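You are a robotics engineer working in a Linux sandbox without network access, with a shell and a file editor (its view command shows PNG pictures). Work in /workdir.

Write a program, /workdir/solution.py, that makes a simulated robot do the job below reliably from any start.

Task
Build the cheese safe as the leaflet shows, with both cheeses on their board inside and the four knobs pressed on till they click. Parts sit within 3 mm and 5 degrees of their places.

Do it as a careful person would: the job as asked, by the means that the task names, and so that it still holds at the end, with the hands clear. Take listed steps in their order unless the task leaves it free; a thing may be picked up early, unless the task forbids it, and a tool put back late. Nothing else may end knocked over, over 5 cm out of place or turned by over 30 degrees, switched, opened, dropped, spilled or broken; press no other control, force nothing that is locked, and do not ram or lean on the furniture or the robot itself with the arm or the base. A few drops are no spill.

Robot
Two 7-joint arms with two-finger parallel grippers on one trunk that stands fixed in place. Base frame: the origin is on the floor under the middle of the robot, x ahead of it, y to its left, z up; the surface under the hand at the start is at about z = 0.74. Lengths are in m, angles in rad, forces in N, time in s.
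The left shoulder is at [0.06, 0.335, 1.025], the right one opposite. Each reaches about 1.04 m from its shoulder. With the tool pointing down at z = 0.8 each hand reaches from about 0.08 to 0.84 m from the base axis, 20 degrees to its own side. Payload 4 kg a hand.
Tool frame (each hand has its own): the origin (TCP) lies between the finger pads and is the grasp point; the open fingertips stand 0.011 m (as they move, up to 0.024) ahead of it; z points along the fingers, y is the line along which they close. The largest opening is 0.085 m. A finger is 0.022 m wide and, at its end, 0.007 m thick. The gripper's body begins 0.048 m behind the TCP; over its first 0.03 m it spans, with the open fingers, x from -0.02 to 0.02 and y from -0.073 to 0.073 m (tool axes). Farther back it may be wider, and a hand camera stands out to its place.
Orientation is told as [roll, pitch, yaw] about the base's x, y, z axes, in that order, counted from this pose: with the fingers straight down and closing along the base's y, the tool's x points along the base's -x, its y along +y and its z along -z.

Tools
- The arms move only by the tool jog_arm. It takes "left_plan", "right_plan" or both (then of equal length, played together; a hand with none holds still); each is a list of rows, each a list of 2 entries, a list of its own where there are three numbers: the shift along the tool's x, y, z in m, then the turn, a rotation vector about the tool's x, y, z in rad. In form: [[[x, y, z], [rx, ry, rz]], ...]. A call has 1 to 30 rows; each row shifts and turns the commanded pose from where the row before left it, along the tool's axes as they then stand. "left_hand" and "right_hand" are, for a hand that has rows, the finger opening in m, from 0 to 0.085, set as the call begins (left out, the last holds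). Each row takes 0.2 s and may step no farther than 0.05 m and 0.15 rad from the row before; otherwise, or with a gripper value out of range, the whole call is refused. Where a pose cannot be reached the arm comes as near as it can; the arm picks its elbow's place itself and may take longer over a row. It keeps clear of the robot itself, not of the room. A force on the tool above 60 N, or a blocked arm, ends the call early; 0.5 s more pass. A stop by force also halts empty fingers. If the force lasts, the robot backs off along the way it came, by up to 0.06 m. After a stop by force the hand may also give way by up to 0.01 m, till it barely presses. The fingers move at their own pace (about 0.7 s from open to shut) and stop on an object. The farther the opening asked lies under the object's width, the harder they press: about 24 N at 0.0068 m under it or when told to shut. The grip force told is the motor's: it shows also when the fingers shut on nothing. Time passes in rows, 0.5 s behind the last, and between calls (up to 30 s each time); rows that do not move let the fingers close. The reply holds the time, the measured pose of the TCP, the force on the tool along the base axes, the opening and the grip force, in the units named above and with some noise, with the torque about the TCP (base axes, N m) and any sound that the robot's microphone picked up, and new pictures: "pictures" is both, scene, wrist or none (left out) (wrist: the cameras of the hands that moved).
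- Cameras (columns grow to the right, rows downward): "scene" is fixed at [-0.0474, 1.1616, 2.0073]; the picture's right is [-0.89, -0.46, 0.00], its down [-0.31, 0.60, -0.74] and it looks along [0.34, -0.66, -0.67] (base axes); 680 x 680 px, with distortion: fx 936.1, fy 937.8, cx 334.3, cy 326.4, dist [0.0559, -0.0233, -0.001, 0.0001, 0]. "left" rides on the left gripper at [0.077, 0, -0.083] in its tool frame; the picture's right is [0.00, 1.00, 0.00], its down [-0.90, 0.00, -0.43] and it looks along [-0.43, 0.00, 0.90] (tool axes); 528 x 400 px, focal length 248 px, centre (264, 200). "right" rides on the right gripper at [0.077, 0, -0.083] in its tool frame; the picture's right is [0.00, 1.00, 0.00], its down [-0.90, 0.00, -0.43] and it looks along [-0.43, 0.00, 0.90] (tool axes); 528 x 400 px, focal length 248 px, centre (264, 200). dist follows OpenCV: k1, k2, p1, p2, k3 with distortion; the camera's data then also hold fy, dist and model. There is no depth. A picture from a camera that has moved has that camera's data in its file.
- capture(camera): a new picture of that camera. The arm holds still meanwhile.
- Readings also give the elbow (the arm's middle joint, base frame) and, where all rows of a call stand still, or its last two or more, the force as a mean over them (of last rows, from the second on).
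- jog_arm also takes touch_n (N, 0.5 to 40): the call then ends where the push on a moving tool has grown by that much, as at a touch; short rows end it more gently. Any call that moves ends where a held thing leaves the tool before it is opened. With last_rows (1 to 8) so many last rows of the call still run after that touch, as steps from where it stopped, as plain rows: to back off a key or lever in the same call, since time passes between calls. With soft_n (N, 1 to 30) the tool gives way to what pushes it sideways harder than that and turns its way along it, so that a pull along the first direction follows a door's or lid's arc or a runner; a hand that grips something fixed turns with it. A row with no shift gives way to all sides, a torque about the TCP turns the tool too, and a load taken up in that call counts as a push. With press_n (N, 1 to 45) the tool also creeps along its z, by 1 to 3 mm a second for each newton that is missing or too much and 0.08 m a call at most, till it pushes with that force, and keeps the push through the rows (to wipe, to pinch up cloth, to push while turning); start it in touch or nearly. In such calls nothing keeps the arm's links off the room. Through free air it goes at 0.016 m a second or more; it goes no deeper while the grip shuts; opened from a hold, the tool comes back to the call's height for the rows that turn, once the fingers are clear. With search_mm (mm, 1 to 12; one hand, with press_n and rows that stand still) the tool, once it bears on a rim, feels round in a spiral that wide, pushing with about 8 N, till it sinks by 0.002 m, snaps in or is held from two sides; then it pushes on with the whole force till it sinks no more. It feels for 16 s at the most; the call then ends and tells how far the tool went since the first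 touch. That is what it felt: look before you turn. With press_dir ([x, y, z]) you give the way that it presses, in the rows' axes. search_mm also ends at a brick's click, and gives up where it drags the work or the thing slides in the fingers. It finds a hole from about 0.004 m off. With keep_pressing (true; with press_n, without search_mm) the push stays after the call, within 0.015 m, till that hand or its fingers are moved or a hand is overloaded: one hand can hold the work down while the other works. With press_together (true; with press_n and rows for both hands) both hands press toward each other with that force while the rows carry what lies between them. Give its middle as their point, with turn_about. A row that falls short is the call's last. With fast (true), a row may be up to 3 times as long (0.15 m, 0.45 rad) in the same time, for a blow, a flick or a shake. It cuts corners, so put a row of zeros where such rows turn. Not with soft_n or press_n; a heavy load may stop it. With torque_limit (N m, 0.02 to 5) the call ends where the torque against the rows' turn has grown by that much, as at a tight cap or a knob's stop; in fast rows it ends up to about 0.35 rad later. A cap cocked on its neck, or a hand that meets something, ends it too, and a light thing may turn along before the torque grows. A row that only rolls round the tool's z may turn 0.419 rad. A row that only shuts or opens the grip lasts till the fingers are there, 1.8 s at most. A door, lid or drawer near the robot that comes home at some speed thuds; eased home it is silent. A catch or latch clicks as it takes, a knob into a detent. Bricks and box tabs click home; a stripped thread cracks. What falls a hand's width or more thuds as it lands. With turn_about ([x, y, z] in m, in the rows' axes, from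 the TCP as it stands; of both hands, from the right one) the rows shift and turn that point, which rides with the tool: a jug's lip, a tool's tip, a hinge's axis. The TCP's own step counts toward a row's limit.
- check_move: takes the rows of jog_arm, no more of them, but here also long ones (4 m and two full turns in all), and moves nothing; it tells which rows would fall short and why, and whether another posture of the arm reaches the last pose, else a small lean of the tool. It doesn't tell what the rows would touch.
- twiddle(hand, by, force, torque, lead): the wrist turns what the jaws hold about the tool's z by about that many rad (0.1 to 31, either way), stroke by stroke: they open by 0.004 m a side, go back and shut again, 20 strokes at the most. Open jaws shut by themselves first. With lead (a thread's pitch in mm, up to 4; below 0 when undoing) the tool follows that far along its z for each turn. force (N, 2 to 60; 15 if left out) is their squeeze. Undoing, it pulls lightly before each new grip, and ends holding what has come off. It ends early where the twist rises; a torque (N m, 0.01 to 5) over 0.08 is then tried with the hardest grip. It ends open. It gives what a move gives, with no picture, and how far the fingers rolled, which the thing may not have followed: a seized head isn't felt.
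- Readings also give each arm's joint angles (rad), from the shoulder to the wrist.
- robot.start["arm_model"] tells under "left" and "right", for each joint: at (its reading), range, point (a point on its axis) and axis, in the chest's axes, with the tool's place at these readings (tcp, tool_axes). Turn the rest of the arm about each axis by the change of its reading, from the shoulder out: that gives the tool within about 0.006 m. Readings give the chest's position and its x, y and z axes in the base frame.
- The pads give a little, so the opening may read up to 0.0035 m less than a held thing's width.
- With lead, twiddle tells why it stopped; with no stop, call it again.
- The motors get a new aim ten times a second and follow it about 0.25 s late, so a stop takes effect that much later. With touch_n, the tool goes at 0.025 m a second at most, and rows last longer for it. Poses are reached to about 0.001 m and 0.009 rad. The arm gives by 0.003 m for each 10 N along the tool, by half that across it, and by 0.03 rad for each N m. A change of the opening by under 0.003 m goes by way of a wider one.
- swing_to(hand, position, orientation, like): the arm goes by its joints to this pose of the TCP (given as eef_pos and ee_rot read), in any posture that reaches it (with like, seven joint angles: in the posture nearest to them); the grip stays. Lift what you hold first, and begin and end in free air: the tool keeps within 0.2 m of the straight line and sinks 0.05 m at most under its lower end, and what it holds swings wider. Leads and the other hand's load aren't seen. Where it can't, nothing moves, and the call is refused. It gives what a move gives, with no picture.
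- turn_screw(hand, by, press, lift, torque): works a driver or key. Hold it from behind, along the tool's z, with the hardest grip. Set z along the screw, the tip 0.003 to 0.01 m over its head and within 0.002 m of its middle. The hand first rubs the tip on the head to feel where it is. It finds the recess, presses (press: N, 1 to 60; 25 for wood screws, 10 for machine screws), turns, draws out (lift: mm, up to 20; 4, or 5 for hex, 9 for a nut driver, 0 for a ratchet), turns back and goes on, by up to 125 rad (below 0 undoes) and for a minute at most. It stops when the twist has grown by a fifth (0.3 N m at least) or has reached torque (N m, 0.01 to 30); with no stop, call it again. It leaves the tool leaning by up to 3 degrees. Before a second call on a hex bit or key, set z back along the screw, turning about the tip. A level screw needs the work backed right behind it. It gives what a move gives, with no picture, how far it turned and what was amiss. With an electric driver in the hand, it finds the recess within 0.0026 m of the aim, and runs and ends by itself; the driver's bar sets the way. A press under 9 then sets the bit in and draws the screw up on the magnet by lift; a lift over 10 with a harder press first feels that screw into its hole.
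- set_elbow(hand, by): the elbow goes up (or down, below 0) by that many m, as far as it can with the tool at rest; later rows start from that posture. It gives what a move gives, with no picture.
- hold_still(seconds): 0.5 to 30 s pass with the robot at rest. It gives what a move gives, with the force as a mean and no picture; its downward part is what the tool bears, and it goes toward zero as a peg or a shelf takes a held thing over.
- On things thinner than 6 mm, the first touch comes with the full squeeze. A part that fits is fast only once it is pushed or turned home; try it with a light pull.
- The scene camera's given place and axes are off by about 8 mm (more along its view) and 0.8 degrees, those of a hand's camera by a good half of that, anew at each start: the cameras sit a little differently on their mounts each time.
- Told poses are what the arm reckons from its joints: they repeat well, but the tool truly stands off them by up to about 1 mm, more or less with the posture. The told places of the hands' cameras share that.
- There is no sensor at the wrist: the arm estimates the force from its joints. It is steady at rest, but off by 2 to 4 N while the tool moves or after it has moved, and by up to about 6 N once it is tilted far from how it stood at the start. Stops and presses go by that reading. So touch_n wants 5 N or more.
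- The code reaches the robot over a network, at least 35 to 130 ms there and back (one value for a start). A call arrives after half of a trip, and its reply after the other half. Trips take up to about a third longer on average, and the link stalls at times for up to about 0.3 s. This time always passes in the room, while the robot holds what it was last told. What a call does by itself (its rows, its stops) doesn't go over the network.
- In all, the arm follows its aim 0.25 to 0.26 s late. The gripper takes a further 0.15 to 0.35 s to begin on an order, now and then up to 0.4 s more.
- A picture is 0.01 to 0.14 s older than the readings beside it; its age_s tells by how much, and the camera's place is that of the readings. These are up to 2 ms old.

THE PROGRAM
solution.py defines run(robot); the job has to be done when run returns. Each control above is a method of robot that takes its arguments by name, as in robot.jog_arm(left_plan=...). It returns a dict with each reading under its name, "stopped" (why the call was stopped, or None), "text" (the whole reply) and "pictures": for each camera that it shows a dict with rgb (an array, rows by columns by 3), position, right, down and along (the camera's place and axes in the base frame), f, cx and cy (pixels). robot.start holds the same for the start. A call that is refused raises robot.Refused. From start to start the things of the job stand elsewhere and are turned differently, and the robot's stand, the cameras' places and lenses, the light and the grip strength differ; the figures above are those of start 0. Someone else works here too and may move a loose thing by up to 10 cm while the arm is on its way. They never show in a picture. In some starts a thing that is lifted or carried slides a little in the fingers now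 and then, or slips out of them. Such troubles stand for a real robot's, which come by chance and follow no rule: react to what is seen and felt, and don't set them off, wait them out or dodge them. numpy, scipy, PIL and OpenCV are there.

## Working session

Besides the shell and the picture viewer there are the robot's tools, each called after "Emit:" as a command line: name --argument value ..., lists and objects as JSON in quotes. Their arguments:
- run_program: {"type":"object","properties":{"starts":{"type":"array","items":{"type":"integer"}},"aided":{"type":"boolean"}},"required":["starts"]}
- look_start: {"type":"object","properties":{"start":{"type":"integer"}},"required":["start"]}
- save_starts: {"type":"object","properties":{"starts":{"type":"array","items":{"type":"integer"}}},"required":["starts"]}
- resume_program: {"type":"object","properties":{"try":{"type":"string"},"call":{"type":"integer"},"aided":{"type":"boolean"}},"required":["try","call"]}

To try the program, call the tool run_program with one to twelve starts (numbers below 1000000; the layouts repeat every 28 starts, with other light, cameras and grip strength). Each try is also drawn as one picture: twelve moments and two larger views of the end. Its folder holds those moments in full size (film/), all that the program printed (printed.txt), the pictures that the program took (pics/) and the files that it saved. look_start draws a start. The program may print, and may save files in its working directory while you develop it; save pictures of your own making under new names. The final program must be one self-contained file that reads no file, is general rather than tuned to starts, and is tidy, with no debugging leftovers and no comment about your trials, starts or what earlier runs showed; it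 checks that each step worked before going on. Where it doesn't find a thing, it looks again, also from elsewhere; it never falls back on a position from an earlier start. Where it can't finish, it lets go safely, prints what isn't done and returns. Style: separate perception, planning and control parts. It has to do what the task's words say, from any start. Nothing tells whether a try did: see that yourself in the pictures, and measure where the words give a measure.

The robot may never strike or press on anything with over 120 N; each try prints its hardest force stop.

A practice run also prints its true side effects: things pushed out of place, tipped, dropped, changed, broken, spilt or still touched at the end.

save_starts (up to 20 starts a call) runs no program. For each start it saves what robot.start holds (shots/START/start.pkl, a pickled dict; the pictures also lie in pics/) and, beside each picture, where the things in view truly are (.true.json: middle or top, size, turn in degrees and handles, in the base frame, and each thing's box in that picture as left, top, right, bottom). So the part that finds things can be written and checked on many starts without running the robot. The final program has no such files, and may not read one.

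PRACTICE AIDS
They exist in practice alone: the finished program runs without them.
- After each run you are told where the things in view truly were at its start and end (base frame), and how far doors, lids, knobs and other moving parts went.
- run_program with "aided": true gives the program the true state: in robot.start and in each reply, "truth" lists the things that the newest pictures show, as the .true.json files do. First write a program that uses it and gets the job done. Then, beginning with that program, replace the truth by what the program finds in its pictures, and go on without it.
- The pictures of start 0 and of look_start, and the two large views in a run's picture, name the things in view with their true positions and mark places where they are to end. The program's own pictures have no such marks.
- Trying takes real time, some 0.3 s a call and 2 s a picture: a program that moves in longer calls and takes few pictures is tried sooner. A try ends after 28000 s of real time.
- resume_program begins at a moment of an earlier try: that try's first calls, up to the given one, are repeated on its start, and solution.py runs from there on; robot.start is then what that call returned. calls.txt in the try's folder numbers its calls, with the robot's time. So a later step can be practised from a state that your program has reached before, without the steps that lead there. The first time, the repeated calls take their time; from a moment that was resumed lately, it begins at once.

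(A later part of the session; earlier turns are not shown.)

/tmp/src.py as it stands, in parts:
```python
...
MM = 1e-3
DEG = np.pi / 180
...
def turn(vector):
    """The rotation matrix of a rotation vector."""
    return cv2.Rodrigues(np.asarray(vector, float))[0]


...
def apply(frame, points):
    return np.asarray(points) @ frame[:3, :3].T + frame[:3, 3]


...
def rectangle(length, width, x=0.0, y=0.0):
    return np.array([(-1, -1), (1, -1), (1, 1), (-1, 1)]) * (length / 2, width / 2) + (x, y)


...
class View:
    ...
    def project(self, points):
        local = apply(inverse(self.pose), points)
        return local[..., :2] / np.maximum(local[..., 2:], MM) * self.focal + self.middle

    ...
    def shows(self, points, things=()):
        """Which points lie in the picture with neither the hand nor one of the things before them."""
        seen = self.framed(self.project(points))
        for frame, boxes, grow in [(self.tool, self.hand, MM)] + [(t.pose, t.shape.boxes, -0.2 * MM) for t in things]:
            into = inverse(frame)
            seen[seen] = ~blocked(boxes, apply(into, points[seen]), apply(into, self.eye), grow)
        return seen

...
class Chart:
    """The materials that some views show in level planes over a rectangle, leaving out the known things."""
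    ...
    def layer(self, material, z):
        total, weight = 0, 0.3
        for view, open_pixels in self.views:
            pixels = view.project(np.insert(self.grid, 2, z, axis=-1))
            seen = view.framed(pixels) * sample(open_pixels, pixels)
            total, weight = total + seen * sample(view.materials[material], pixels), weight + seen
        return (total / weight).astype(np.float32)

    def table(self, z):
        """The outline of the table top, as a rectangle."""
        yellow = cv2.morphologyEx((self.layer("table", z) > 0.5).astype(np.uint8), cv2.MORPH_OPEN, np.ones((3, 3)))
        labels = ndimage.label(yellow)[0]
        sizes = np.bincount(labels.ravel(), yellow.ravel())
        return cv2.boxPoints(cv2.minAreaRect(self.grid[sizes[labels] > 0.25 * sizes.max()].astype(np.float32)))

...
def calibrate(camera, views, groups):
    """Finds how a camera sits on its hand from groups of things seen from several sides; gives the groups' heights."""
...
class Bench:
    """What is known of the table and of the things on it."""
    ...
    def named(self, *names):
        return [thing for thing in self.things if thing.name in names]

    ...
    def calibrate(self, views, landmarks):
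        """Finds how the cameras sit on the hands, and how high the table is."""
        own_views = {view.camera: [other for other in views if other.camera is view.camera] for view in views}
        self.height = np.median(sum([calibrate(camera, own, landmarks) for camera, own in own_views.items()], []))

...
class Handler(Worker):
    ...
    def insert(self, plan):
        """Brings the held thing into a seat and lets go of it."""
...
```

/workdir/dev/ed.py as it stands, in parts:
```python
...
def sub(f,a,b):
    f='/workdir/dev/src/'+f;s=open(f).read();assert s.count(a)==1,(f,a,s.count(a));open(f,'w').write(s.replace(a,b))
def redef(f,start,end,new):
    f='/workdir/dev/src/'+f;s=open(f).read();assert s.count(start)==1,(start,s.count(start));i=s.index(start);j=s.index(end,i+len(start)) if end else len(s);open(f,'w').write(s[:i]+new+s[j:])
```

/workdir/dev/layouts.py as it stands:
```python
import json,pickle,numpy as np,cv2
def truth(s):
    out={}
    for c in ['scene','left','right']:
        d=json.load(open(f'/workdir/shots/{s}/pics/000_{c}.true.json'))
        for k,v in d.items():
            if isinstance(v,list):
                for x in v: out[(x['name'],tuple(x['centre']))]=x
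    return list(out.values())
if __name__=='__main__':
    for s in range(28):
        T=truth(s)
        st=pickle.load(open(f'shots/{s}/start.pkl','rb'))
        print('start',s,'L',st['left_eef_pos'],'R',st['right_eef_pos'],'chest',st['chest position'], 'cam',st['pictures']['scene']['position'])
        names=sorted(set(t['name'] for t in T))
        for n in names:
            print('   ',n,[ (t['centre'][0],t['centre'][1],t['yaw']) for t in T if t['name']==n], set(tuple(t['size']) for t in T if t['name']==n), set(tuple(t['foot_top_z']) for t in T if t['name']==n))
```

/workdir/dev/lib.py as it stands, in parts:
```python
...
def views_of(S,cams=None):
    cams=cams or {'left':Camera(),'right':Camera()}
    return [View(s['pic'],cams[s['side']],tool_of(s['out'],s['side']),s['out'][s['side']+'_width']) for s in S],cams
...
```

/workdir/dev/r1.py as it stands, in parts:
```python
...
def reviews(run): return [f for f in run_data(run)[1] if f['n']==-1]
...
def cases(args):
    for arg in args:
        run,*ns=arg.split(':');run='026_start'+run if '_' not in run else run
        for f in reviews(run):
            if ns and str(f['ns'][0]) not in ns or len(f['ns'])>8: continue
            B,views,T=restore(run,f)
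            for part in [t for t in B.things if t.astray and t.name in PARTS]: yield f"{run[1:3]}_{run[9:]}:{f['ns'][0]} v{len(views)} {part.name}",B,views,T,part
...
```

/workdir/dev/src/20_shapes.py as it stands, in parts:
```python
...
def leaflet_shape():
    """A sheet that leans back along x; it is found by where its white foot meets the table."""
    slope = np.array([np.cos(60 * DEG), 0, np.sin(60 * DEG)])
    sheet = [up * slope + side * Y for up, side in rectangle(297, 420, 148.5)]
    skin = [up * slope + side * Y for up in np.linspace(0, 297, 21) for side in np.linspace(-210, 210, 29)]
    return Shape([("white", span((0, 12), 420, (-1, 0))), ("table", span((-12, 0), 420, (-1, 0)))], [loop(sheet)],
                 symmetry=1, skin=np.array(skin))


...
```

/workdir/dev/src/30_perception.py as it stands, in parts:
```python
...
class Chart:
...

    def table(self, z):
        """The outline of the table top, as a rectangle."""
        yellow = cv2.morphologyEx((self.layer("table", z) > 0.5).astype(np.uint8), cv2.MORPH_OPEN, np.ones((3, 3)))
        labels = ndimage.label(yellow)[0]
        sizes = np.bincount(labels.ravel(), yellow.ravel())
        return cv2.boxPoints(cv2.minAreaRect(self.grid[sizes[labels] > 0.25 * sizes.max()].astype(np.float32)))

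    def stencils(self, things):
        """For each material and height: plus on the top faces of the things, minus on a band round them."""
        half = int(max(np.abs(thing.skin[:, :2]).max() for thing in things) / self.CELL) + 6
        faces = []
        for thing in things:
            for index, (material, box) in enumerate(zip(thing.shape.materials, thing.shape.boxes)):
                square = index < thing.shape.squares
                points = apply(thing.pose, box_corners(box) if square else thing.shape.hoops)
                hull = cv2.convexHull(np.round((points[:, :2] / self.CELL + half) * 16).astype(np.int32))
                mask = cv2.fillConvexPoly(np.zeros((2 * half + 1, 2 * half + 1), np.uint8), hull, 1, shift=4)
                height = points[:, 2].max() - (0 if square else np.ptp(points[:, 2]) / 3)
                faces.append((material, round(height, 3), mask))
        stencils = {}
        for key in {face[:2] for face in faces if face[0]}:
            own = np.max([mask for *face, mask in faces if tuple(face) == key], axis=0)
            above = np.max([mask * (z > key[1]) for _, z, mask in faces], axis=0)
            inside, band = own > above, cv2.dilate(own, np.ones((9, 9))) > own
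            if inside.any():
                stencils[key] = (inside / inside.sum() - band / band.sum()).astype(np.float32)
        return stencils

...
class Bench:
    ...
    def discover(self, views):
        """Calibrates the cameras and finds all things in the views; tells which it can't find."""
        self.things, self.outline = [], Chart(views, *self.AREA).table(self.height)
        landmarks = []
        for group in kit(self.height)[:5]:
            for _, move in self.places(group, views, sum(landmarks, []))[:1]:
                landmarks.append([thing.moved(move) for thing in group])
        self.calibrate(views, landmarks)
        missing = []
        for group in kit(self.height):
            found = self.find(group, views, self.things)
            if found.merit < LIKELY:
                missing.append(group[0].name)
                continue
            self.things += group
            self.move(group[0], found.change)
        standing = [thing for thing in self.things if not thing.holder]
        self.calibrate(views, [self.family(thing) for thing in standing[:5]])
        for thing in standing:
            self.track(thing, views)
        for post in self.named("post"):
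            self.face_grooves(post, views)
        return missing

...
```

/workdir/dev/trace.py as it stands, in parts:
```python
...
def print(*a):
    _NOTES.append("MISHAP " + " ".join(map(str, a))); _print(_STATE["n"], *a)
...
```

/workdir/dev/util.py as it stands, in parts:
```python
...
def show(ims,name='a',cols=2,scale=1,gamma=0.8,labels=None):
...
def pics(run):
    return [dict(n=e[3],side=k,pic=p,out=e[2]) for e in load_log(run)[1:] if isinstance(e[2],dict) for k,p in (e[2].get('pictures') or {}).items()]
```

```bash
cd /workdir/dev; sed -n 331,565p src/60_job.py; cat r1.py; cat ed.py
```

```text
        if seat.name != "roof":
            self.see_seat(seat)
        self.see_load()
        slid = np.greater(gap(self.load.actual.pads, plan.grip.pads), (3 * MM, 3 * DEG)).any()
        if slid and not self.planner.allows(plan, self.load.actual):
            return False
        self.line_up(plan, skew)
        self.lower(plan)
        return True

    def insert(self, plan):
        """Brings the held thing into a seat and lets go of it."""
        thing, seat = plan.thing, plan.seat
        self.use(plan.arm)
        for skew in (0, 0.008, -0.008):
            try:
                if not self.try_seat(plan, skew):
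                    break
                thing.pose, thing.holder, seat.part = seat.spun(plan.spin), seat.carrier, thing
                thing.fallen = thing.astray = tilt_of(thing.pose) > 0.2
                return self.let_go(plan)
            except Mishap as mishap:
                if not self.load:
                    raise
                print(f"{mishap}; trying again")
                self.arm.lift(max(seat.hover - self.still_up(seat), 5 * MM), pace=0.01)
                self.carry()
                if seat.carrier and seat.carrier.astray:
                    self.arm.lift(0.06, look=True)
                    self.carry()
                    self.bench.relocate(seat.carrier, [self.arm.view], 0.13)
                    seat.carrier.astray = False
        raise Mishap(f"the {seat.name} can't be put in")

    def let_go(self, pick):
        """Opens the fingers, draws them off the thing and looks at it."""
        self.arm.open(pick.grip.opening)
        self.load = None
        self.arm.lift(pick.thing.skin[:, 2].max() - self.arm.tool[2, 3] + 58 * MM, look=True)

    def put_away(self):
        """Puts the held thing into its rack or on the table, or at least sets it down without a fall."""
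        thing, _, grip, _ = self.load
        with suppress(Mishap):
            if plan := self.planner.stowage(self.arm, self.load):
                self.insert(plan)
        thing.astray = True
        if self.load:
            self.arm.lift(self.bench.height - thing.skin[:, 2].min(), touch_n=6)
            self.carry()
            self.let_go(Pick(0, self.arm, thing, grip))

    def bring(self, plan):
        """Carries a transfer through; the hands are empty afterwards, come what may."""
        thing = plan.thing
        thing.haunts = thing.haunt, replace(thing, pose=plan.seat.spun(plan.spin), holder=plan.seat.carrier).haunt
        try:
            self.take(plan.giver or plan)
            plan.seat.part = None
            if plan.giver:
                self.hand_over(plan)
            self.insert(plan)
        finally:
            if self.load:
                self.put_away()

    def poke(self, pick, shift):
        """Pushes a thing over the table with shut fingers, and finds it again."""
        self.reach(pick)
        start = self.arm.tool
        self.arm.follow(shifted(self.arm.aim, shift + 10 * MM * unit(shift)), touch_n=7)
        pick.thing.pose = shifted(pick.thing.pose, (self.arm.tool - start)[:3, 3] - 10 * MM * unit(shift))
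        self.arm.follow(shifted(self.arm.aim, -3 * MM * unit(shift)), self.arm.linkage.eased(shifted(self.arm.aim, 0.07 * Z)))
        self.search(pick.thing)

    def slide(self, carrier, shift):
        """Slides the base or a rack over the table by a part that sits in it."""
        back, plans = inverse(carrier.pose), []
        for part in self.bench.family(carrier)[1:]:
            if part.shape.symmetry:
                there = Seat(part.name, carrier, back @ shifted(part.pose, shift))
                plans.append(self.planner.transfer(self.arms, [part], there, HANDLING[part.name].grips, 0))
        plan = min(filter(None, plans), key=lambda plan: plan.cost, default=None)
        if plan is None:
            raise Mishap(f"the {carrier.name} can't be shifted")
        self.reach(plan)
        self.arm.shut()
        way, goal = unit(shift), carrier.pose[:3, 3] + shift
        for _ in range(3):
            rest = (goal - carrier.pose[:3, 3]) @ way
            if rest > 1.5 * MM:
                self.arm.follow(shifted(self.arm.aim, rest * way), pace=0.005, look=True)
                self.bench.move(carrier, pose(rest * way))
                self.bench.track(carrier, [self.arm.view], lead=0)
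        self.arm.follow(shifted(self.arm.aim, -3 * MM * way))
        self.let_go(plan)
        self.see(plan.thing)


class Builder(Handler):
    """Takes the leaflet's steps one by one, looking before and after each."""

    TRIES = 9

    def __init__(self, robot):
        super().__init__(robot)
        self.seats = []
        self.homes = {}

    @property
    def open_seats(self):
        return [seat for seat in self.seats if not seat.done]

    def loose_parts(self, name):
        return [thing for thing in self.bench.named(name) if all(seat.part is not thing for seat in self.seats)]

    def bring_nearer(self, base):
        """Slides the base nearer, by the board in it, if the arms can't reach all seats; tells whether it did."""
        shift = self.planner.base_shift(self.arms, base, self.open_seats) if self.seats[0].done else 0 * X
        if shift.any():
            self.slide(base, shift)
        return shift.any()

    def clear_way(self, seat, parts):
        """Slides a rack aside where it bars the way to a part, or else pushes the part into the open."""
        racks = [rack for rack in self.bench.named("post rack", "panel rack") if len(self.bench.family(rack)) > 1]
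        if clearing := self.planner.way_clearing(self.arms, parts, seat, racks):
            self.homes.setdefault(clearing[0], clearing[0].centre)
            self.slide(*clearing)
        elif poke := first(self.planner.poke(self.arms, part) for part in parts if not part.holder):
            self.poke(*poke)
        else:
            raise Mishap(f"no {seat.name} can be brought to its place")

    def tidy(self):
        """Slides the racks back that have been moved aside by more than a little."""
        while self.homes:
            rack, home = self.homes.popitem()
            if np.linalg.norm(home - rack.centre) > 0.045:
                self.slide(rack, (home - rack.centre) * (X + Y))

    def choose(self, seat):
        """Plans the next move for a seat: with the part that is in it already, a fallen one, or any loose one."""
        def rescue(things):
            return first(self.planner.rescue(self.arms, thing, seat) for thing in things)

        for _ in range(4):
            parts = [seat.part] if seat.part else self.loose_parts(seat.name)
            fallen, standing = [part for part in parts if part.fallen], [part for part in parts if not part.fallen]
            if plan := rescue(fallen) or self.planner.transfer(self.arms, standing, seat, HANDLING[seat.name].grips):
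                return plan
            if not self.bring_nearer(seat.carrier):
                if plan := rescue(standing):
                    return plan
                self.clear_way(seat, parts)
        raise Mishap(f"the way to a {seat.name} is still barred")

    def clicked(self, seat, sounds):
        """Whether a knob is fast, by what was heard meanwhile; a pop that isn't its own puts the other knobs in doubt."""
        fast = seat.clicked
        for sound in sounds:
            if sound == "pop" and not fast:
                for other in self.seats:
                    other.done &= other.name != "knob"
            fast = {"snap": True, "pop": False}.get(sound, fast)
        return fast

    def fill(self, seat):
        """Brings a part into a seat, or a step nearer to it, and checks how it sits."""
        if seat is self.seats[1]:
            self.bring_nearer(seat.carrier)
        plan = self.choose(seat)
        if plan.seat.name == "roof" and plan.seat is seat and not seat.part:
            self.use(plan.arm)
            self.travel(shifted(seat.spun(plan.spin) @ plan.grip.tool, 24 * MM * Z), plan.grip.opening)
            self.see_seat(seat)
        plan.arm.sounds.clear()
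        try:
            self.bring(plan)
        finally:
            seat.clicked = seat.name == "knob" and self.clicked(seat, plan.arm.sounds)
        found = self.bench.track(plan.thing, self.views())
        if not (found.good and found.support > (0.5 if seat.name == "cheese" else 0.6) and plan.seat.holds(plan.thing)):
            raise Mishap(f"the {seat.name} needs a closer look", plan.thing)
        if plan.seat is seat:
            if seat.name == "knob" and not seat.clicked:
                raise Mishap("the knob didn't click")
            seat.done = True
            self.tidy()

    def take_stock(self):
        """Notes which seats hold their parts, after things have been found anew."""
        for seat in self.seats:
            if seat.done and seat.holds(seat.part, 5 * MM, 6 * DEG):
                continue
            if seat.part and not seat.holds(seat.part, 15 * MM, 30 * DEG):
                seat.part, seat.clicked = None, False
            for part in self.loose_parts(seat.name):
                if not seat.part and seat.holds(part, 15 * MM, 30 * DEG):
                    seat.part = part
            if seat.part:
                seat.part.holder, seat.part.fallen = seat.carrier, False
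            seat.done = bool(seat.part and seat.holds(seat.part, 3.5 * MM, 6 * DEG) and (seat.clicked or seat.name != "knob"))

    def build(self):
        self.survey(self.bench.discover)
        self.seats, tries = leaflet_seats(self.bench.named("base")[0]), Counter()
        while self.open_seats:
            seat = self.open_seats[0]
            tries[seat] += 1
            if tries[seat] > self.TRIES:
                raise Mishap(f"giving up on a {seat.name}")
            try:
                self.fill(seat)
            except Mishap as mishap:
                print(f"{mishap}; looking again")
                for thing in self.bench.things:
                    if thing.astray:
                        self.search(thing)
                if tries[seat] in (4, 7):
                    self.survey(self.bench.review)
                self.take_stock()


def run(robot):
    builder = Builder(robot)
    try:
        builder.build()
    except Mishap as mishap:
        print(mishap)
    for arm in (builder.helper, builder.arm):
        with suppress(Mishap):
            builder.park(arm)
    left = [seat.name for seat in builder.open_seats] if builder.seats else list(PARTS)
    print("not in place: " + ", ".join(left) if left else "the cheese safe is built")
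# offline: replay the reviews of a run
from lib import *
from p1 import NAMES,A
import sys
def reviews(run): return [f for f in run_data(run)[1] if f['n']==-1]
def restore(run,f):
    P=run_data(run)[0];B=Bench();B.outline=f['outline'];B.height=f['height']
    B.things=[Thing(b[0],SHAPES[b[0]],b[1].copy(),None,b[3],b[4]) for b in f['bench']]
    for t,b in zip(B.things,f['bench']):
        t.holder=None if b[2] is None else B.things[b[2]]
        if len(b)>5: t.haunts=[(None if h is None else B.things[h],p) for h,p in b[5]]
    views=[]
    for n,m,bal in zip(f['ns'],f['mounts'],f['balance']):
        s=P[n];c=Camera();c.mount,c.balance=m,bal;views.append(View(s['pic'],c,tool_of(s['out'],s['side']),s['out'][s['side']+'_width']))
    T=[]
    for n in f['ns']:
        tr=P[n]['out'].get('truth') or [];T+=tr['things'] if isinstance(tr,dict) else tr
    return B,views,T
def err(t,T,B=None):
    m=[x for x in T if NAMES.get(x['name'])==t.name and not (B and any(np.linalg.norm(o.centre-x['centre'])<0.012 for o in B.things if o.name==t.name and not o.astray))]
    if not m: return '?'
    x=min(m,key=lambda x:np.linalg.norm(t.centre-x['centre']));return f"{np.linalg.norm(t.centre-x['centre'])*1e3:.0f}mm t{tilt_of(t.pose)/DEG:.0f}/{x['tilt']}"
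def arms_of(run): st=load_log(run)[0][2];return [A(st,'left'),A(st,'right')]
def cases(args):
    for arg in args:
        run,*ns=arg.split(':');run='026_start'+run if '_' not in run else run
        for f in reviews(run):
            if ns and str(f['ns'][0]) not in ns or len(f['ns'])>8: continue
            B,views,T=restore(run,f)
            for part in [t for t in B.things if t.astray and t.name in PARTS]: yield f"{run[1:3]}_{run[9:]}:{f['ns'][0]} v{len(views)} {part.name}",B,views,T,part
if __name__=='__main__':
    for label,B,views,T,part in cases(sys.argv[1:]):
        t0=time.time();W=Swarm(B,part,views);S=[(m,W.credit(t.pose),t) for m,t in B.sightings(part,views)];S=sorted(S,key=lambda x:-x[0]-0.1*x[1])
        o=[S[0]]
        for x in S[1:]:
            if len(o)<3 and all(np.linalg.norm(x[2].centre-y[2].centre)>0.008 for y in o): o.append(x)
        print(label,' '.join(f'[{m:.2f} {c:.1f} {err(t,T,B)}]' for m,c,t in o),f'{time.time()-t0:.0f}s',flush=True)
P='45_planner.py';J='60_job.py';V='30_perception.py';C='50_control.py';S='20_shapes.py';G='10_geometry.py';K='40_linkage.py';H='00_head.py'
def sub(f,a,b):
    f='/workdir/dev/src/'+f;s=open(f).read();assert s.count(a)==1,(f,a,s.count(a));open(f,'w').write(s.replace(a,b))
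def redef(f,start,end,new):
    f='/workdir/dev/src/'+f;s=open(f).read();assert s.count(start)==1,(start,s.count(start));i=s.index(start);j=s.index(end,i+len(start)) if end else len(s);open(f,'w').write(s[:i]+new+s[j:])
```

```bash
cd /workdir/dev; cat lib.py | head -80; cat r4.py; ls ../runs | tr '\n' ' '
```

```text
import glob,time
from util import *
from layouts import truth
exec(compile(''.join(open(f).read() for f in sorted(glob.glob('/workdir/dev/src/*.py'))),'/tmp/src.py','exec'))
open('/tmp/src.py','w').write(''.join(open(f).read() for f in sorted(glob.glob('/workdir/dev/src/*.py'))))
RUNS=['010_start35','010_start47','010_start52']+[f'011_start{n}' for n in (29,33,39,43,45,48,51,54)]
def tool_of(o,side): return pose(o[side+'_eef_pos'],Rotation.from_euler('xyz',o[side+'_ee_rot']).as_matrix()@np.diag([-1.,1,-1]))
def views_of(S,cams=None):
    cams=cams or {'left':Camera(),'right':Camera()}
    return [View(s['pic'],cams[s['side']],tool_of(s['out'],s['side']),s['out'][s['side']+'_width']) for s in S],cams
def draw(view,things,others=(),scale=2,crop=None,gamma=0.7):
    im=cv2.resize((255*(view.rgb/255)**gamma).astype(np.uint8),None,fx=scale,fy=scale,interpolation=cv2.INTER_CUBIC)
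    e=Edges(view,things,others,3)
    if len(e.points):
        _,tr=e.nearest(np.zeros(len(e.points)),0.8);uv=view.project(e.points)
        for u,t in zip(uv,tr): cv2.circle(im,tuple(np.round(((u+.5)*scale-.5)*16).astype(int).tolist()),12,(0,255,255) if t>.4 else (255,0,255),-1,cv2.LINE_AA,4)
        if crop:
            c=np.clip(((uv.min(0)+uv.max(0))/2).astype(int),crop,view.size-crop);im=im[(c[1]-crop)*scale:(c[1]+crop)*scale,(c[0]-crop)*scale:(c[0]+crop)*scale]
    return im
SHAPES={'base':BASE,'post':POST,'short panel':PANELS[100],'long panel':PANELS[148],'board':BOARD,'cheese':CHEESE,'roof':ROOF,'knob':KNOB,'post rack':POST_RACK,'panel rack':PANEL_RACK,'leaflet':LEAFLET}
_C={}
def run_data(run):
    if run not in _C: _C[run]=({s['n']:s for s in pics(run)},pickle.load(open(rundir(run)+'/fits.pkl','rb')))
    return _C[run]
def unpack(L): return [Thing(n,SHAPES[n],p.copy()) for n,p in L]
def view_at(run,n):
    P,F=run_data(run);s=P[n];cam=Camera();cam.balance=np.ones(3,np.float32)
    c=[f for f in F if f['n'] in P and P[f['n']]['side']==s['side']]
    if c: cam.mount=min(c,key=lambda f:abs(f['n']-n))['mount']
    return View(s['pic'],cam,tool_of(s['out'],s['side']),s['out'][s['side']+'_width'])
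def fits_at(run,n): return [f for f in run_data(run)[1] if f['n']==n]
def overlay(run,n,scale=2,at=None,half=(132,100),dots=True,gamma=.7,only=None):
    v=view_at(run,n);im=cv2.resize((255*(v.rgb/255)**gamma).astype(np.uint8),None,fx=scale,fy=scale,interpolation=cv2.INTER_CUBIC)
    for i,f in enumerate(fits_at(run,n) if dots else []):
        if only is not None and i not in only: continue
        e=Edges(v,[t.moved(f['change']) for t in unpack(f['things'])],unpack(f['others']),3)
        if not len(e.points): continue
        _,tr=e.nearest(np.zeros(len(e.points)),0.8)
        for u,t in zip(v.project(e.points),tr): cv2.circle(im,tuple(np.round(((u+.5)*scale-.5)*16).astype(int).tolist()),14,(0,255,255) if t>.4 else (255,0,255),-1,cv2.LINE_AA,4)
    if at is not None:
        c=np.clip(np.array(at,int),half,v.size-half);im=im[(c[1]-half[1])*scale:(c[1]+half[1])*scale,(c[0]-half[0])*scale:(c[0]+half[0])*scale]
    return im
# draw the best sighting and the clue maps:  r4.py run:firstview ...
from r1 import *
ims=[]
for label,B,views,T,part in cases(sys.argv[1:]):
    W=Swarm(B,part,views);m,t=max(B.sightings(part,views),key=lambda x:x[0]+0.1*W.credit(x[1].pose));print(label,m,t.centre.round(3))
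    cs=sorted(W.clues,key=lambda c:-len(Edges(c.view,[t],B.besides(part),3).points))[:2]
    for c in cs:
        g=np.clip(0.4+0.6*c.colour*(c.depths>0),0,1)*255;im=np.repeat(g[...,None],3,2).astype(np.uint8);im[np.max(c.lines,0)>0]=(255,0,0)
        ims+=[draw(c.view,[t],B.besides(part),scale=1),im]
show(ims,cols=4,scale=0.75,gamma=1)
002_start1 004_start0 005_start0 006_start0 007_start0 008_start19 009_start24 010_start35 010_start47 010_start52 011_start29 011_start33 011_start39 011_start43 011_start45 011_start48 011_start51 011_start54 012_start0 012_start29 012_start33 012_start39 013_start0 013_start33 013_start39 014_start0 014_start33 014_start39 015_start0 016_start57 016_start75 016_start80 017_start57 017_start64 017_start71 017_start74 017_start75 017_start80 018_start57 018_start71 018_start74 018_start75 018_start80 019_start71 019_start75 020_start39 020_start74 021_start39 022_start39 023_start39 024_start57 024_start64 024_start71 024_start75 025_start112 025_start113 025_start114 025_start115 025_start116 025_start120 025_start127 025_start129 025_start130 025_start131 025_start136 025_start138 026_start140 026_start141 026_start142 026_start143 026_start144 026_start145 026_start146 026_start147 026_start148 026_start149 026_start150 026_start151 027_start142 027_start143 027_start147 027_start150 028_start11 028_start14 028_start18 
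```

```bash
cd /workdir/dev; cat > r5.py <<'EOF'
# draw the leaflet skin in views of a run
from r1 import *
ims=[]
for label,B,views,T,part in cases(sys.argv[1:]):
    L=B.named('leaflet')[0]
    for v in views:
        im=(255*(v.rgb/255)**0.8).astype(np.uint8).copy()
        pts=np.array([(x,y,0) for x in np.arange(0,0.21,0.05) for y in np.arange(-0.25,0.26,0.05)])
        w=apply(L.pose,pts)
        if v.shows(w).sum()<12: continue
        for u,p in zip(v.project(w),pts): cv2.circle(im,tuple(np.round(u).astype(int).tolist()),2,(255,0,0) if abs(p[1])<0.01 else (0,0,255),-1)
        o=np.c_[B.outline,np.full(4,B.height)]
        for a,b in zip(o,np.roll(o,1,0)):
            for u in v.project(np.linspace(a,b,80))[v.shows(np.linspace(a,b,80))]: cv2.circle(im,tuple(np.round(u).astype(int).tolist()),1,(0,255,0),-1)
        ims.append(im)
    break
show(ims[:6],cols=3,scale=1,gamma=1)
EOF
python - <<'EOF'
import sys;sys.path.insert(0,'/workdir/dev')
from r1 import *
for s in range(140,152):
    try: print(s,[(f['ns'][0],len(f['ns'])) for f in reviews(f'026_start{s}')])
    except Exception as e: print(s,e)
EOF
```

```text
140 [(46, 3), (56, 8), (56, 16)]
141 []
142 [(58, 3), (66, 3), (138, 3), (201, 3), (209, 3), (220, 8), (244, 3), (254, 8), (282, 3), (298, 3), (309, 8), (337, 3), (353, 3), (372, 3), (382, 8), (410, 3), (426, 3)]
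143 [(30, 3), (38, 3), (110, 3), (175, 3), (185, 8), (185, 16), (220, 3), (242, 3), (252, 3), (271, 3), (318, 3), (326, 3), (337, 8), (337, 16)]
144 [(77, 3), (100, 3), (145, 3), (154, 8), (154, 16)]
145 [(57, 3), (100, 3), (108, 3), (223, 3), (233, 8), (233, 16)]
146 [(30, 3), (38, 3), (78, 8), (96, 8)]
147 [(58, 3), (66, 3), (86, 3), (94, 3), (137, 3), (198, 3)]
148 [(22, 3), (33, 3), (41, 3), (72, 3), (245, 3), (253, 3), (264, 8), (264, 16)]
149 [(46, 3), (54, 3), (105, 3), (115, 8), (314, 3), (323, 8), (323, 16)]
150 [(24, 3), (32, 3), (92, 3), (100, 3), (136, 3), (225, 3), (233, 3), (252, 3), (269, 3), (319, 3), (336, 3), (354, 3), (363, 3), (373, 8), (401, 3), (418, 3), (436, 3), (445, 8), (470, 3), (489, 3)]
151 [(31, 3), (42, 3), (105, 3), (114, 8), (114, 16)]
```

```bash
cd /workdir/dev; python r5.py 145:233
```

```text
(no output)
```

View /workdir/dev/a.png

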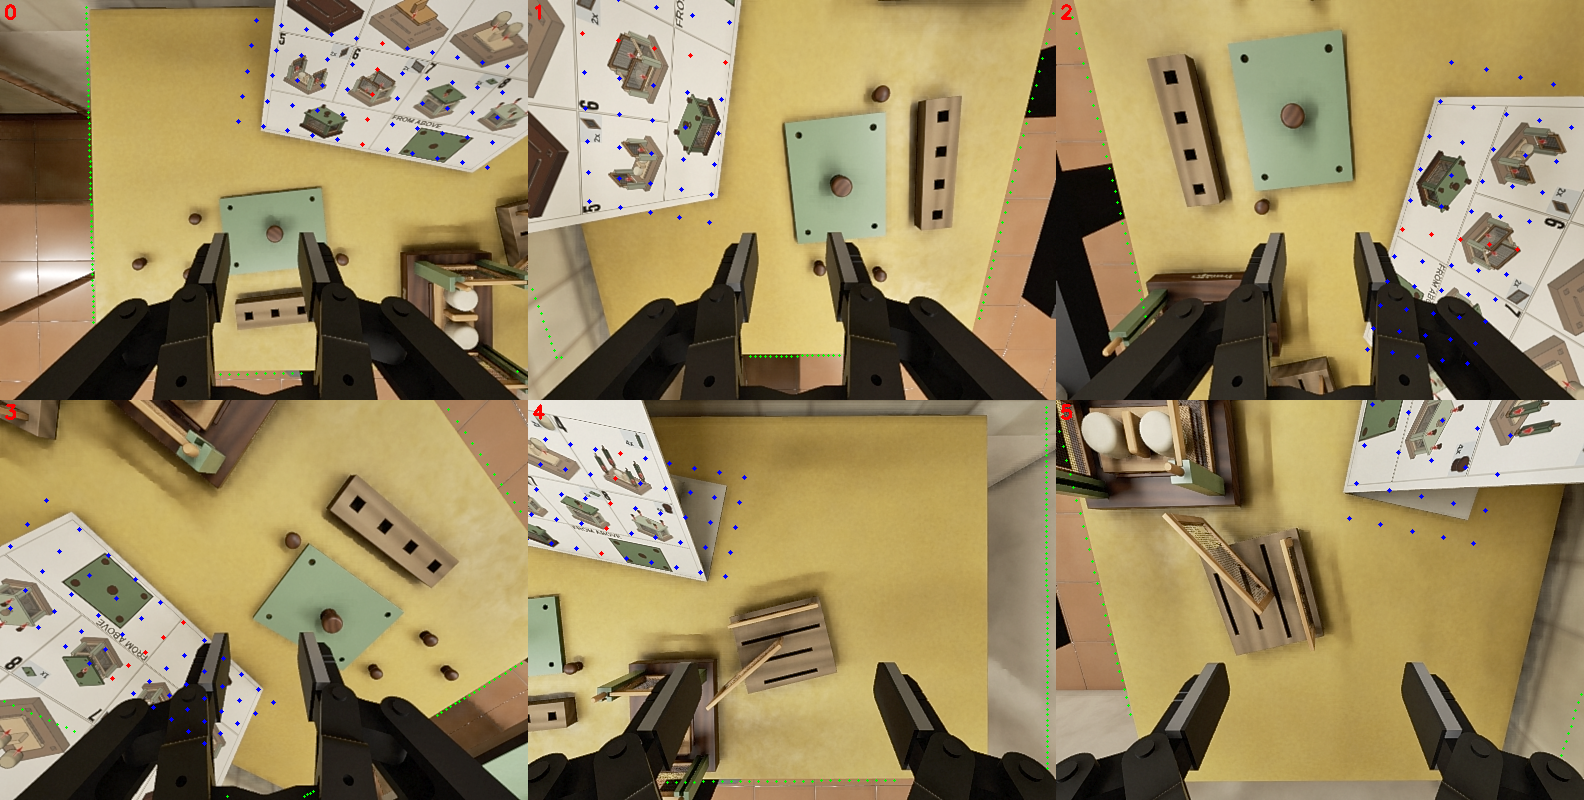

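```bash
cd /workdir/dev; cat d1.py; cat > t5.py <<'EOF'
from lib import *
import sys
ims=[]
for run in sys.argv[1:]:
    S=pics(run)[:8];views,cams=views_of(S);B=Bench()
    C=Chart(views,*B.AREA);lay=C.layer('table',0.74);o=C.table(0.74)
    im=np.repeat((np.clip(lay,0,1)*255).astype(np.uint8)[...,None],3,2).copy()
    cv2.polylines(im,[((o-B.AREA[0])/C.CELL).astype(np.int32)],True,(255,0,0),1);ims.append(im);print(run,o.round(2).tolist())
show(ims,cols=6,scale=0.85,gamma=1)
EOF
python t5.py 026_start14{0,1,2,3,4,5,6,7,8,9} 026_start15{0,1}
```

```text
# offline discover on logged surveys, compared with the truth at the start
from lib import *
import sys
from p1 import NAMES
def truth_of(run):
    o=load_log(run)[0][2];tr=o.get('truth')
    if tr: return tr['things'] if isinstance(tr,dict) else tr
    return truth(int(run.split('start')[1])%28)
def discover(run):
    st=load_log(run)[0][2];cams={s:Camera() for s in ('left','right')}
    for s in cams: View(st['pictures'][s],cams[s],np.eye(4),0.085)
    S=pics(run)[:8];views,cams=views_of(S,cams);B=Bench();missing=B.discover(views);return B,views,missing
def report(run,B,views,missing):
    out=[]
    for t in truth_of(run):
        n=NAMES[t['name']];c=np.array(t['centre']);m=min(B.named(n),key=lambda x:np.linalg.norm(x.centre-c),default=None)
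        if m is None: out.append(n+' none');continue
        d=np.linalg.norm((m.centre-c)[:2])*1e3;s=m.shape.symmetry;a=abs(wrapped(s*(yaw_of(m.pose)-t['yaw']*DEG)))/max(s,1)/DEG
        if d>3 or a>3: out.append(f'{n} {d:.0f}mm {a:.0f}deg')
    sup=' '.join(f"{t.name[:2]}{fit(B.family(t),views,B.besides(*B.family(t)),t.pose,UNMOVED).support*100:.0f}" for t in B.things if not t.holder)
    L=B.named('leaflet');print(run,missing,out,sup,L and (L[0].pose[:2,3].round(2),round(yaw_of(L[0].pose)/DEG)),flush=True)
if __name__=='__main__':
    for run in sys.argv[1:]: report(run,*discover(run))
026_start140 [[0.36000001430511475, -0.8100000023841858], [1.149999976158142, -0.8100000023841858], [1.149999976158142, 0.5], [0.36000001430511475, 0.5]]
026_start141 [[0.4000000059604645, 0.5], [0.4000000059604645, -0.8100000023841858], [1.1399999856948853, -0.800000011920929], [1.1299999952316284, 0.5]]
026_start142 [[0.3400000035762787, 0.44999998807907104], [0.36000001430511475, -0.8600000143051147], [1.149999976158142, -0.8399999737739563], [1.1200000047683716, 0.46000000834465027]]
026_start143 [[0.3400000035762787, 0.5], [0.3499999940395355, -0.8199999928474426], [1.090000033378601, -0.8100000023841858], [1.0800000429153442, 0.5]]
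026_start144 [[0.3499999940395355, 0.5899999737739563], [0.36000001430511475, -0.699999988079071], [1.0800000429153442, -0.699999988079071], [1.0700000524520874, 0.6000000238418579]]
026_start145 [[0.25, 0.550000011920929], [0.3100000023841858, -0.7799999713897705], [1.159999966621399, -0.7400000095367432], [1.1100000143051147, 0.5899999737739563]]
026_start146 [[0.3499999940395355, -0.800000011920929], [1.100000023841858, -0.800000011920929], [1.100000023841858, 0.5099999904632568], [0.3499999940395355, 0.5099999904632568]]
026_start147 [[0.33000001311302185, -0.8600000143051147], [1.1299999952316284, -0.8799999952316284], [1.149999976158142, 0.44999998807907104], [0.36000001430511475, 0.4699999988079071]]
026_start148 [[0.38999998569488525, -0.800000011920929], [1.1399999856948853, -0.800000011920929], [1.149999976158142, 0.5099999904632568], [0.4000000059604645, 0.5099999904632568]]
026_start149 [[0.3499999940395355, 0.550000011920929], [0.36000001430511475, -0.75], [1.149999976158142, -0.75], [1.1399999856948853, 0.550000011920929]]
026_start150 [[0.3499999940395355, 0.5], [0.36000001430511475, -0.8100000023841858], [1.149999976158142, -0.8100000023841858], [1.1399999856948853, 0.5]]
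026_start151 [[0.30000001192092896, 0.5400000214576721], [0.3100000023841858, -0.75], [1.149999976158142, -0.75], [1.1399999856948853, 0.550000011920929]]
```

View /workdir/dev/a.png

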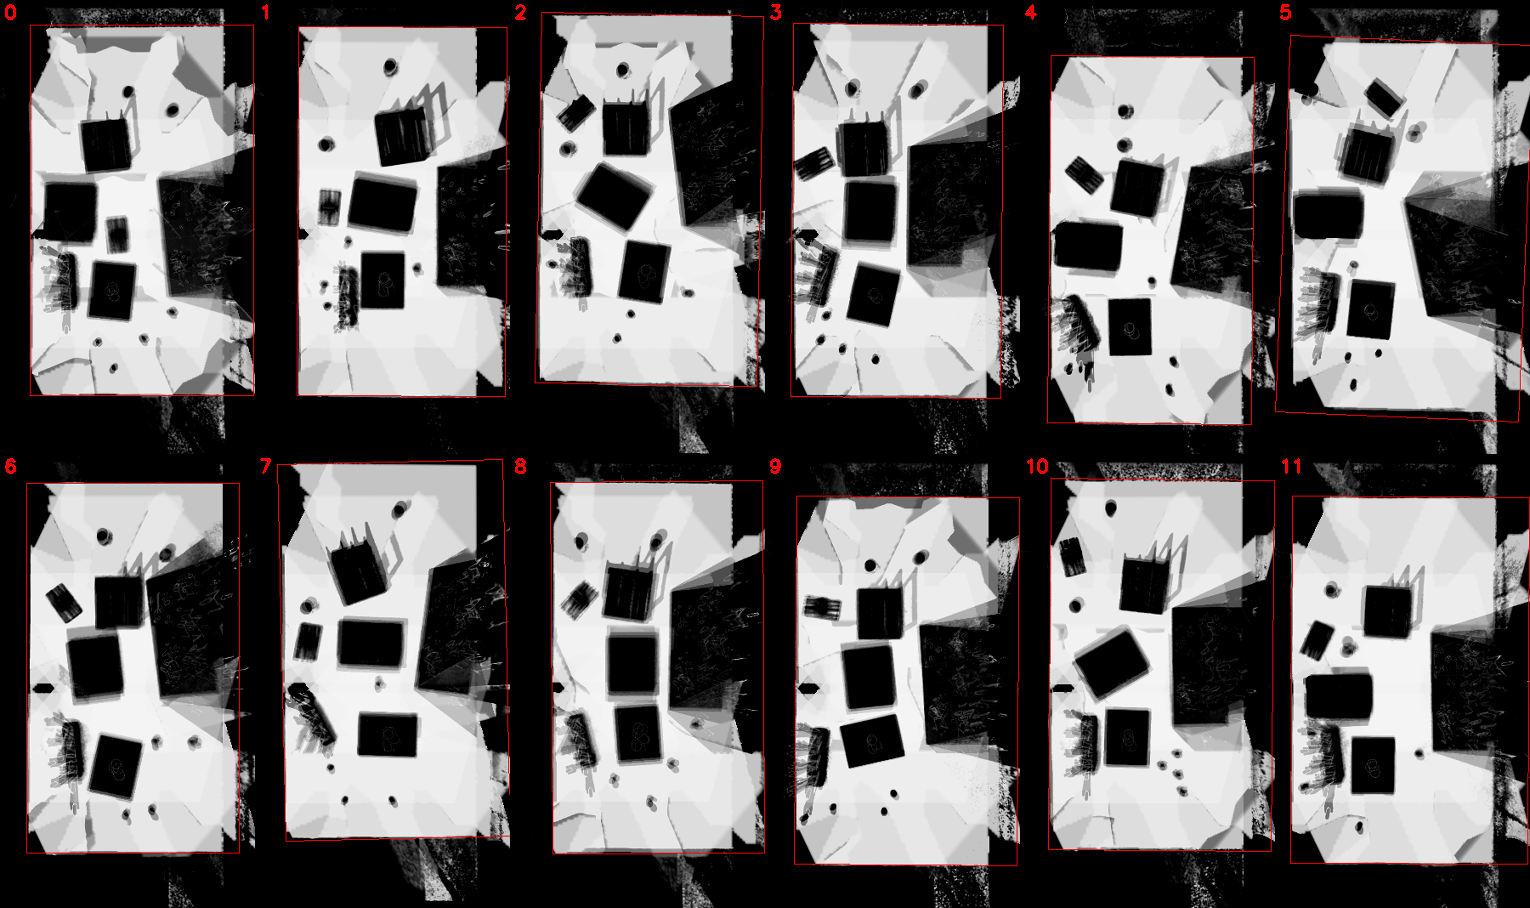

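```bash
cd /workdir/dev; cat > e1.py <<'EOF'
from ed import *
redef(V,'    def table(self, z):','    def stencils',
'''    def table(self, z):
        """The outline of the table top: the rectangle at whose sides the yellow ends most sharply."""
        yellow, bins = self.grid[self.layer("table", z) > 0.5], np.arange(-2, 2, MM)

        def sides(yaw):
            axes = turn(yaw * Z)[:2, :2]
            counts = [np.histogram(values, bins)[0].astype(float) for values in (yellow @ axes).T]
            steps = ndimage.gaussian_filter1d(counts, 4, order=1)
            low, high = bins[steps.argmax(axis=1)], bins[steps.argmin(axis=1)]
            return np.ptp(steps, axis=1).sum(), rectangle(*(high - low), *(high + low) / 2) @ axes.T

        return max(map(sides, np.arange(-6, 6, 0.25) * DEG), key=lambda found: found[0])[1].astype(np.float32)

''')
sub(V,'''        self.calibrate(views, landmarks)
        missing = []''','''        self.calibrate(views, landmarks)
        self.outline, missing = Chart(views, *self.AREA).table(self.height), []''')
sub(S,'''    """A sheet that leans back along x; it is found by where its white foot meets the table."""''',
'''    """A sheet that leans back along x over a flat stand; it is found by where its white foot meets the table."""''')
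sub(S,'''for side in np.linspace(-210, 210, 29)]
''','''for side in np.linspace(-210, 210, 29)]
    skin += [185 * X + side * Y for side in np.linspace(-210, 210, 29)]
''')
EOF
python e1.py; python t5.py 026_start14{0,1,2,3,4,5,6,7,8,9} 026_start15{0,1} 025_start1{12,13,14,15,16,20,27,29,30,31,36,38} | python -c "
import sys,re
for l in sys.stdin:
    n,r=l.split(' ',1);import numpy as np;o=np.array(eval(r));print(n,o[0].round(2),np.linalg.norm(o[1]-o[0]).round(2),np.linalg.norm(o[2]-o[1]).round(2),round(np.degrees(np.arctan2(*(o[2]-o[1]))),1))"
```

```text
026_start140 [ 0.36 -0.8 ] 0.68 1.29 0.0
026_start141 [ 0.4 -0.8] 0.49 1.3 0.0
026_start142 [ 0.37 -0.85] 0.8 1.3 -1.3
026_start143 [ 0.35 -0.81] 0.4 1.31 0.0
026_start144 [ 0.36 -0.7 ] 0.67 1.29 0.0
026_start145 [ 0.3  -0.74] 0.72 1.29 0.4
026_start146 [ 0.36 -0.8 ] 0.67 1.3 0.0
026_start147 [ 0.35 -0.86] 0.68 1.31 0.0
026_start148 [ 0.4 -0.8] 0.41 1.29 0.0
026_start149 [ 0.36 -0.75] 0.68 1.3 0.0
026_start150 [ 0.35 -0.8 ] 0.68 1.3 0.4
026_start151 [ 0.31 -0.75] 0.71 1.29 0.0
025_start112 [ 0.35 -0.79] 0.68 1.3 0.0
025_start113 [0.41 0.11] 0.62 0.39 0.0
025_start114 [ 0.36 -0.85] 0.68 1.3 0.0
025_start115 [ 0.36 -0.81] 0.4 1.32 0.0
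025_start116 [ 0.36 -0.69] 0.67 1.31 0.4
025_start120 [ 0.41 -0.79] 0.4 1.29 0.0
025_start127 [ 0.41 -0.76] 0.62 1.31 0.0
025_start129 [ 0.45 -0.8 ] 0.44 1.3 0.4
025_start130 [ 0.41 -0.71] 0.62 1.3 0.0
025_start131 [ 0.45 -0.8 ] 0.5 1.3 0.0
025_start136 [ 0.46 -0.82] 0.47 1.31 0.0
025_start138 [ 0.4 -0.8] 0.63 1.3 0.0
```

```bash
cd /workdir/dev; cat > e1.py <<'EOF'
from ed import *
redef(V,'    def table(self, z):','    def stencils',
'''    def table(self, z):
        """The outline of the table top: the rectangle that is turned so that the yellow ends sharply at its sides."""
        yellow = self.grid[ndimage.binary_opening(self.layer("table", z) > 0.5, iterations=2)]

        def sides(yaw):
            axes, bins = turn(yaw * Z)[:2, :2], np.arange(-2, 2, MM)
            counts = ndimage.gaussian_filter1d([np.histogram(values, bins)[0] / 1 for values in (yellow @ axes).T], 4)
            low, high = np.array([bins[np.flatnonzero(row > 0.3 * row.max())[[0, -1]]] for row in counts]).T
            return np.sum(np.diff(counts) ** 2), rectangle(*(high - low), *(high + low) / 2) @ axes.T

        return max(map(sides, np.arange(-6, 6, 0.25) * DEG), key=lambda found: found[0])[1].astype(np.float32)

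''')
EOF
python e1.py; python t5.py 026_start14{0,1,2,3,4,5,6,7,8,9} 026_start15{0,1} 025_start1{12,13,14,15,16,20,27,29,30,31,36,38} | python -c "
import sys,re
for l in sys.stdin:
    n,r=l.split(' ',1);import numpy as np;o=np.array(eval(r));print(n,o[0].round(2),np.linalg.norm(o[1]-o[0]).round(2),np.linalg.norm(o[2]-o[1]).round(2),round(np.degrees(np.arctan2(*(o[2]-o[1]))),1))"
```

```text
026_start140 [ 0.36 -0.81] 0.68 1.3 0.0
026_start141 [ 0.4  -0.81] 0.72 1.31 0.0
026_start142 [ 0.37 -0.85] 0.73 1.3 -1.3
026_start143 [ 0.35 -0.81] 0.72 1.31 0.0
026_start144 [ 0.36 -0.7 ] 0.7 1.3 0.0
026_start145 [ 0.31 -0.75] 0.81 1.29 0.0
026_start146 [ 0.36 -0.8 ] 0.7 1.31 -0.4
026_start147 [ 0.35 -0.86] 0.71 1.31 0.0
026_start148 [ 0.4 -0.8] 0.69 1.3 0.0
026_start149 [ 0.36 -0.74] 0.68 1.29 0.0
026_start150 [ 0.35 -0.81] 0.71 1.3 0.0
026_start151 [ 0.31 -0.75] 0.8 1.29 0.0
025_start112 [ 0.35 -0.79] 0.68 1.31 0.4
025_start113 [ 0.41 -0.77] 0.69 1.27 0.0
025_start114 [ 0.36 -0.86] 0.72 1.31 0.0
025_start115 [ 0.36 -0.81] 0.72 1.32 0.0
025_start116 [ 0.36 -0.69] 0.69 1.31 0.0
025_start120 [ 0.41 -0.79] 0.69 1.29 0.0
025_start127 [ 0.4  -0.76] 0.72 1.31 0.0
025_start129 [ 0.45 -0.8 ] 0.64 1.31 0.4
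025_start130 [ 0.39 -0.71] 0.71 1.3 0.4
025_start131 [ 0.45 -0.8 ] 0.67 1.31 0.0
025_start136 [ 0.46 -0.82] 0.66 1.32 0.0
025_start138 [ 0.4 -0.8] 0.72 1.31 -0.4
```

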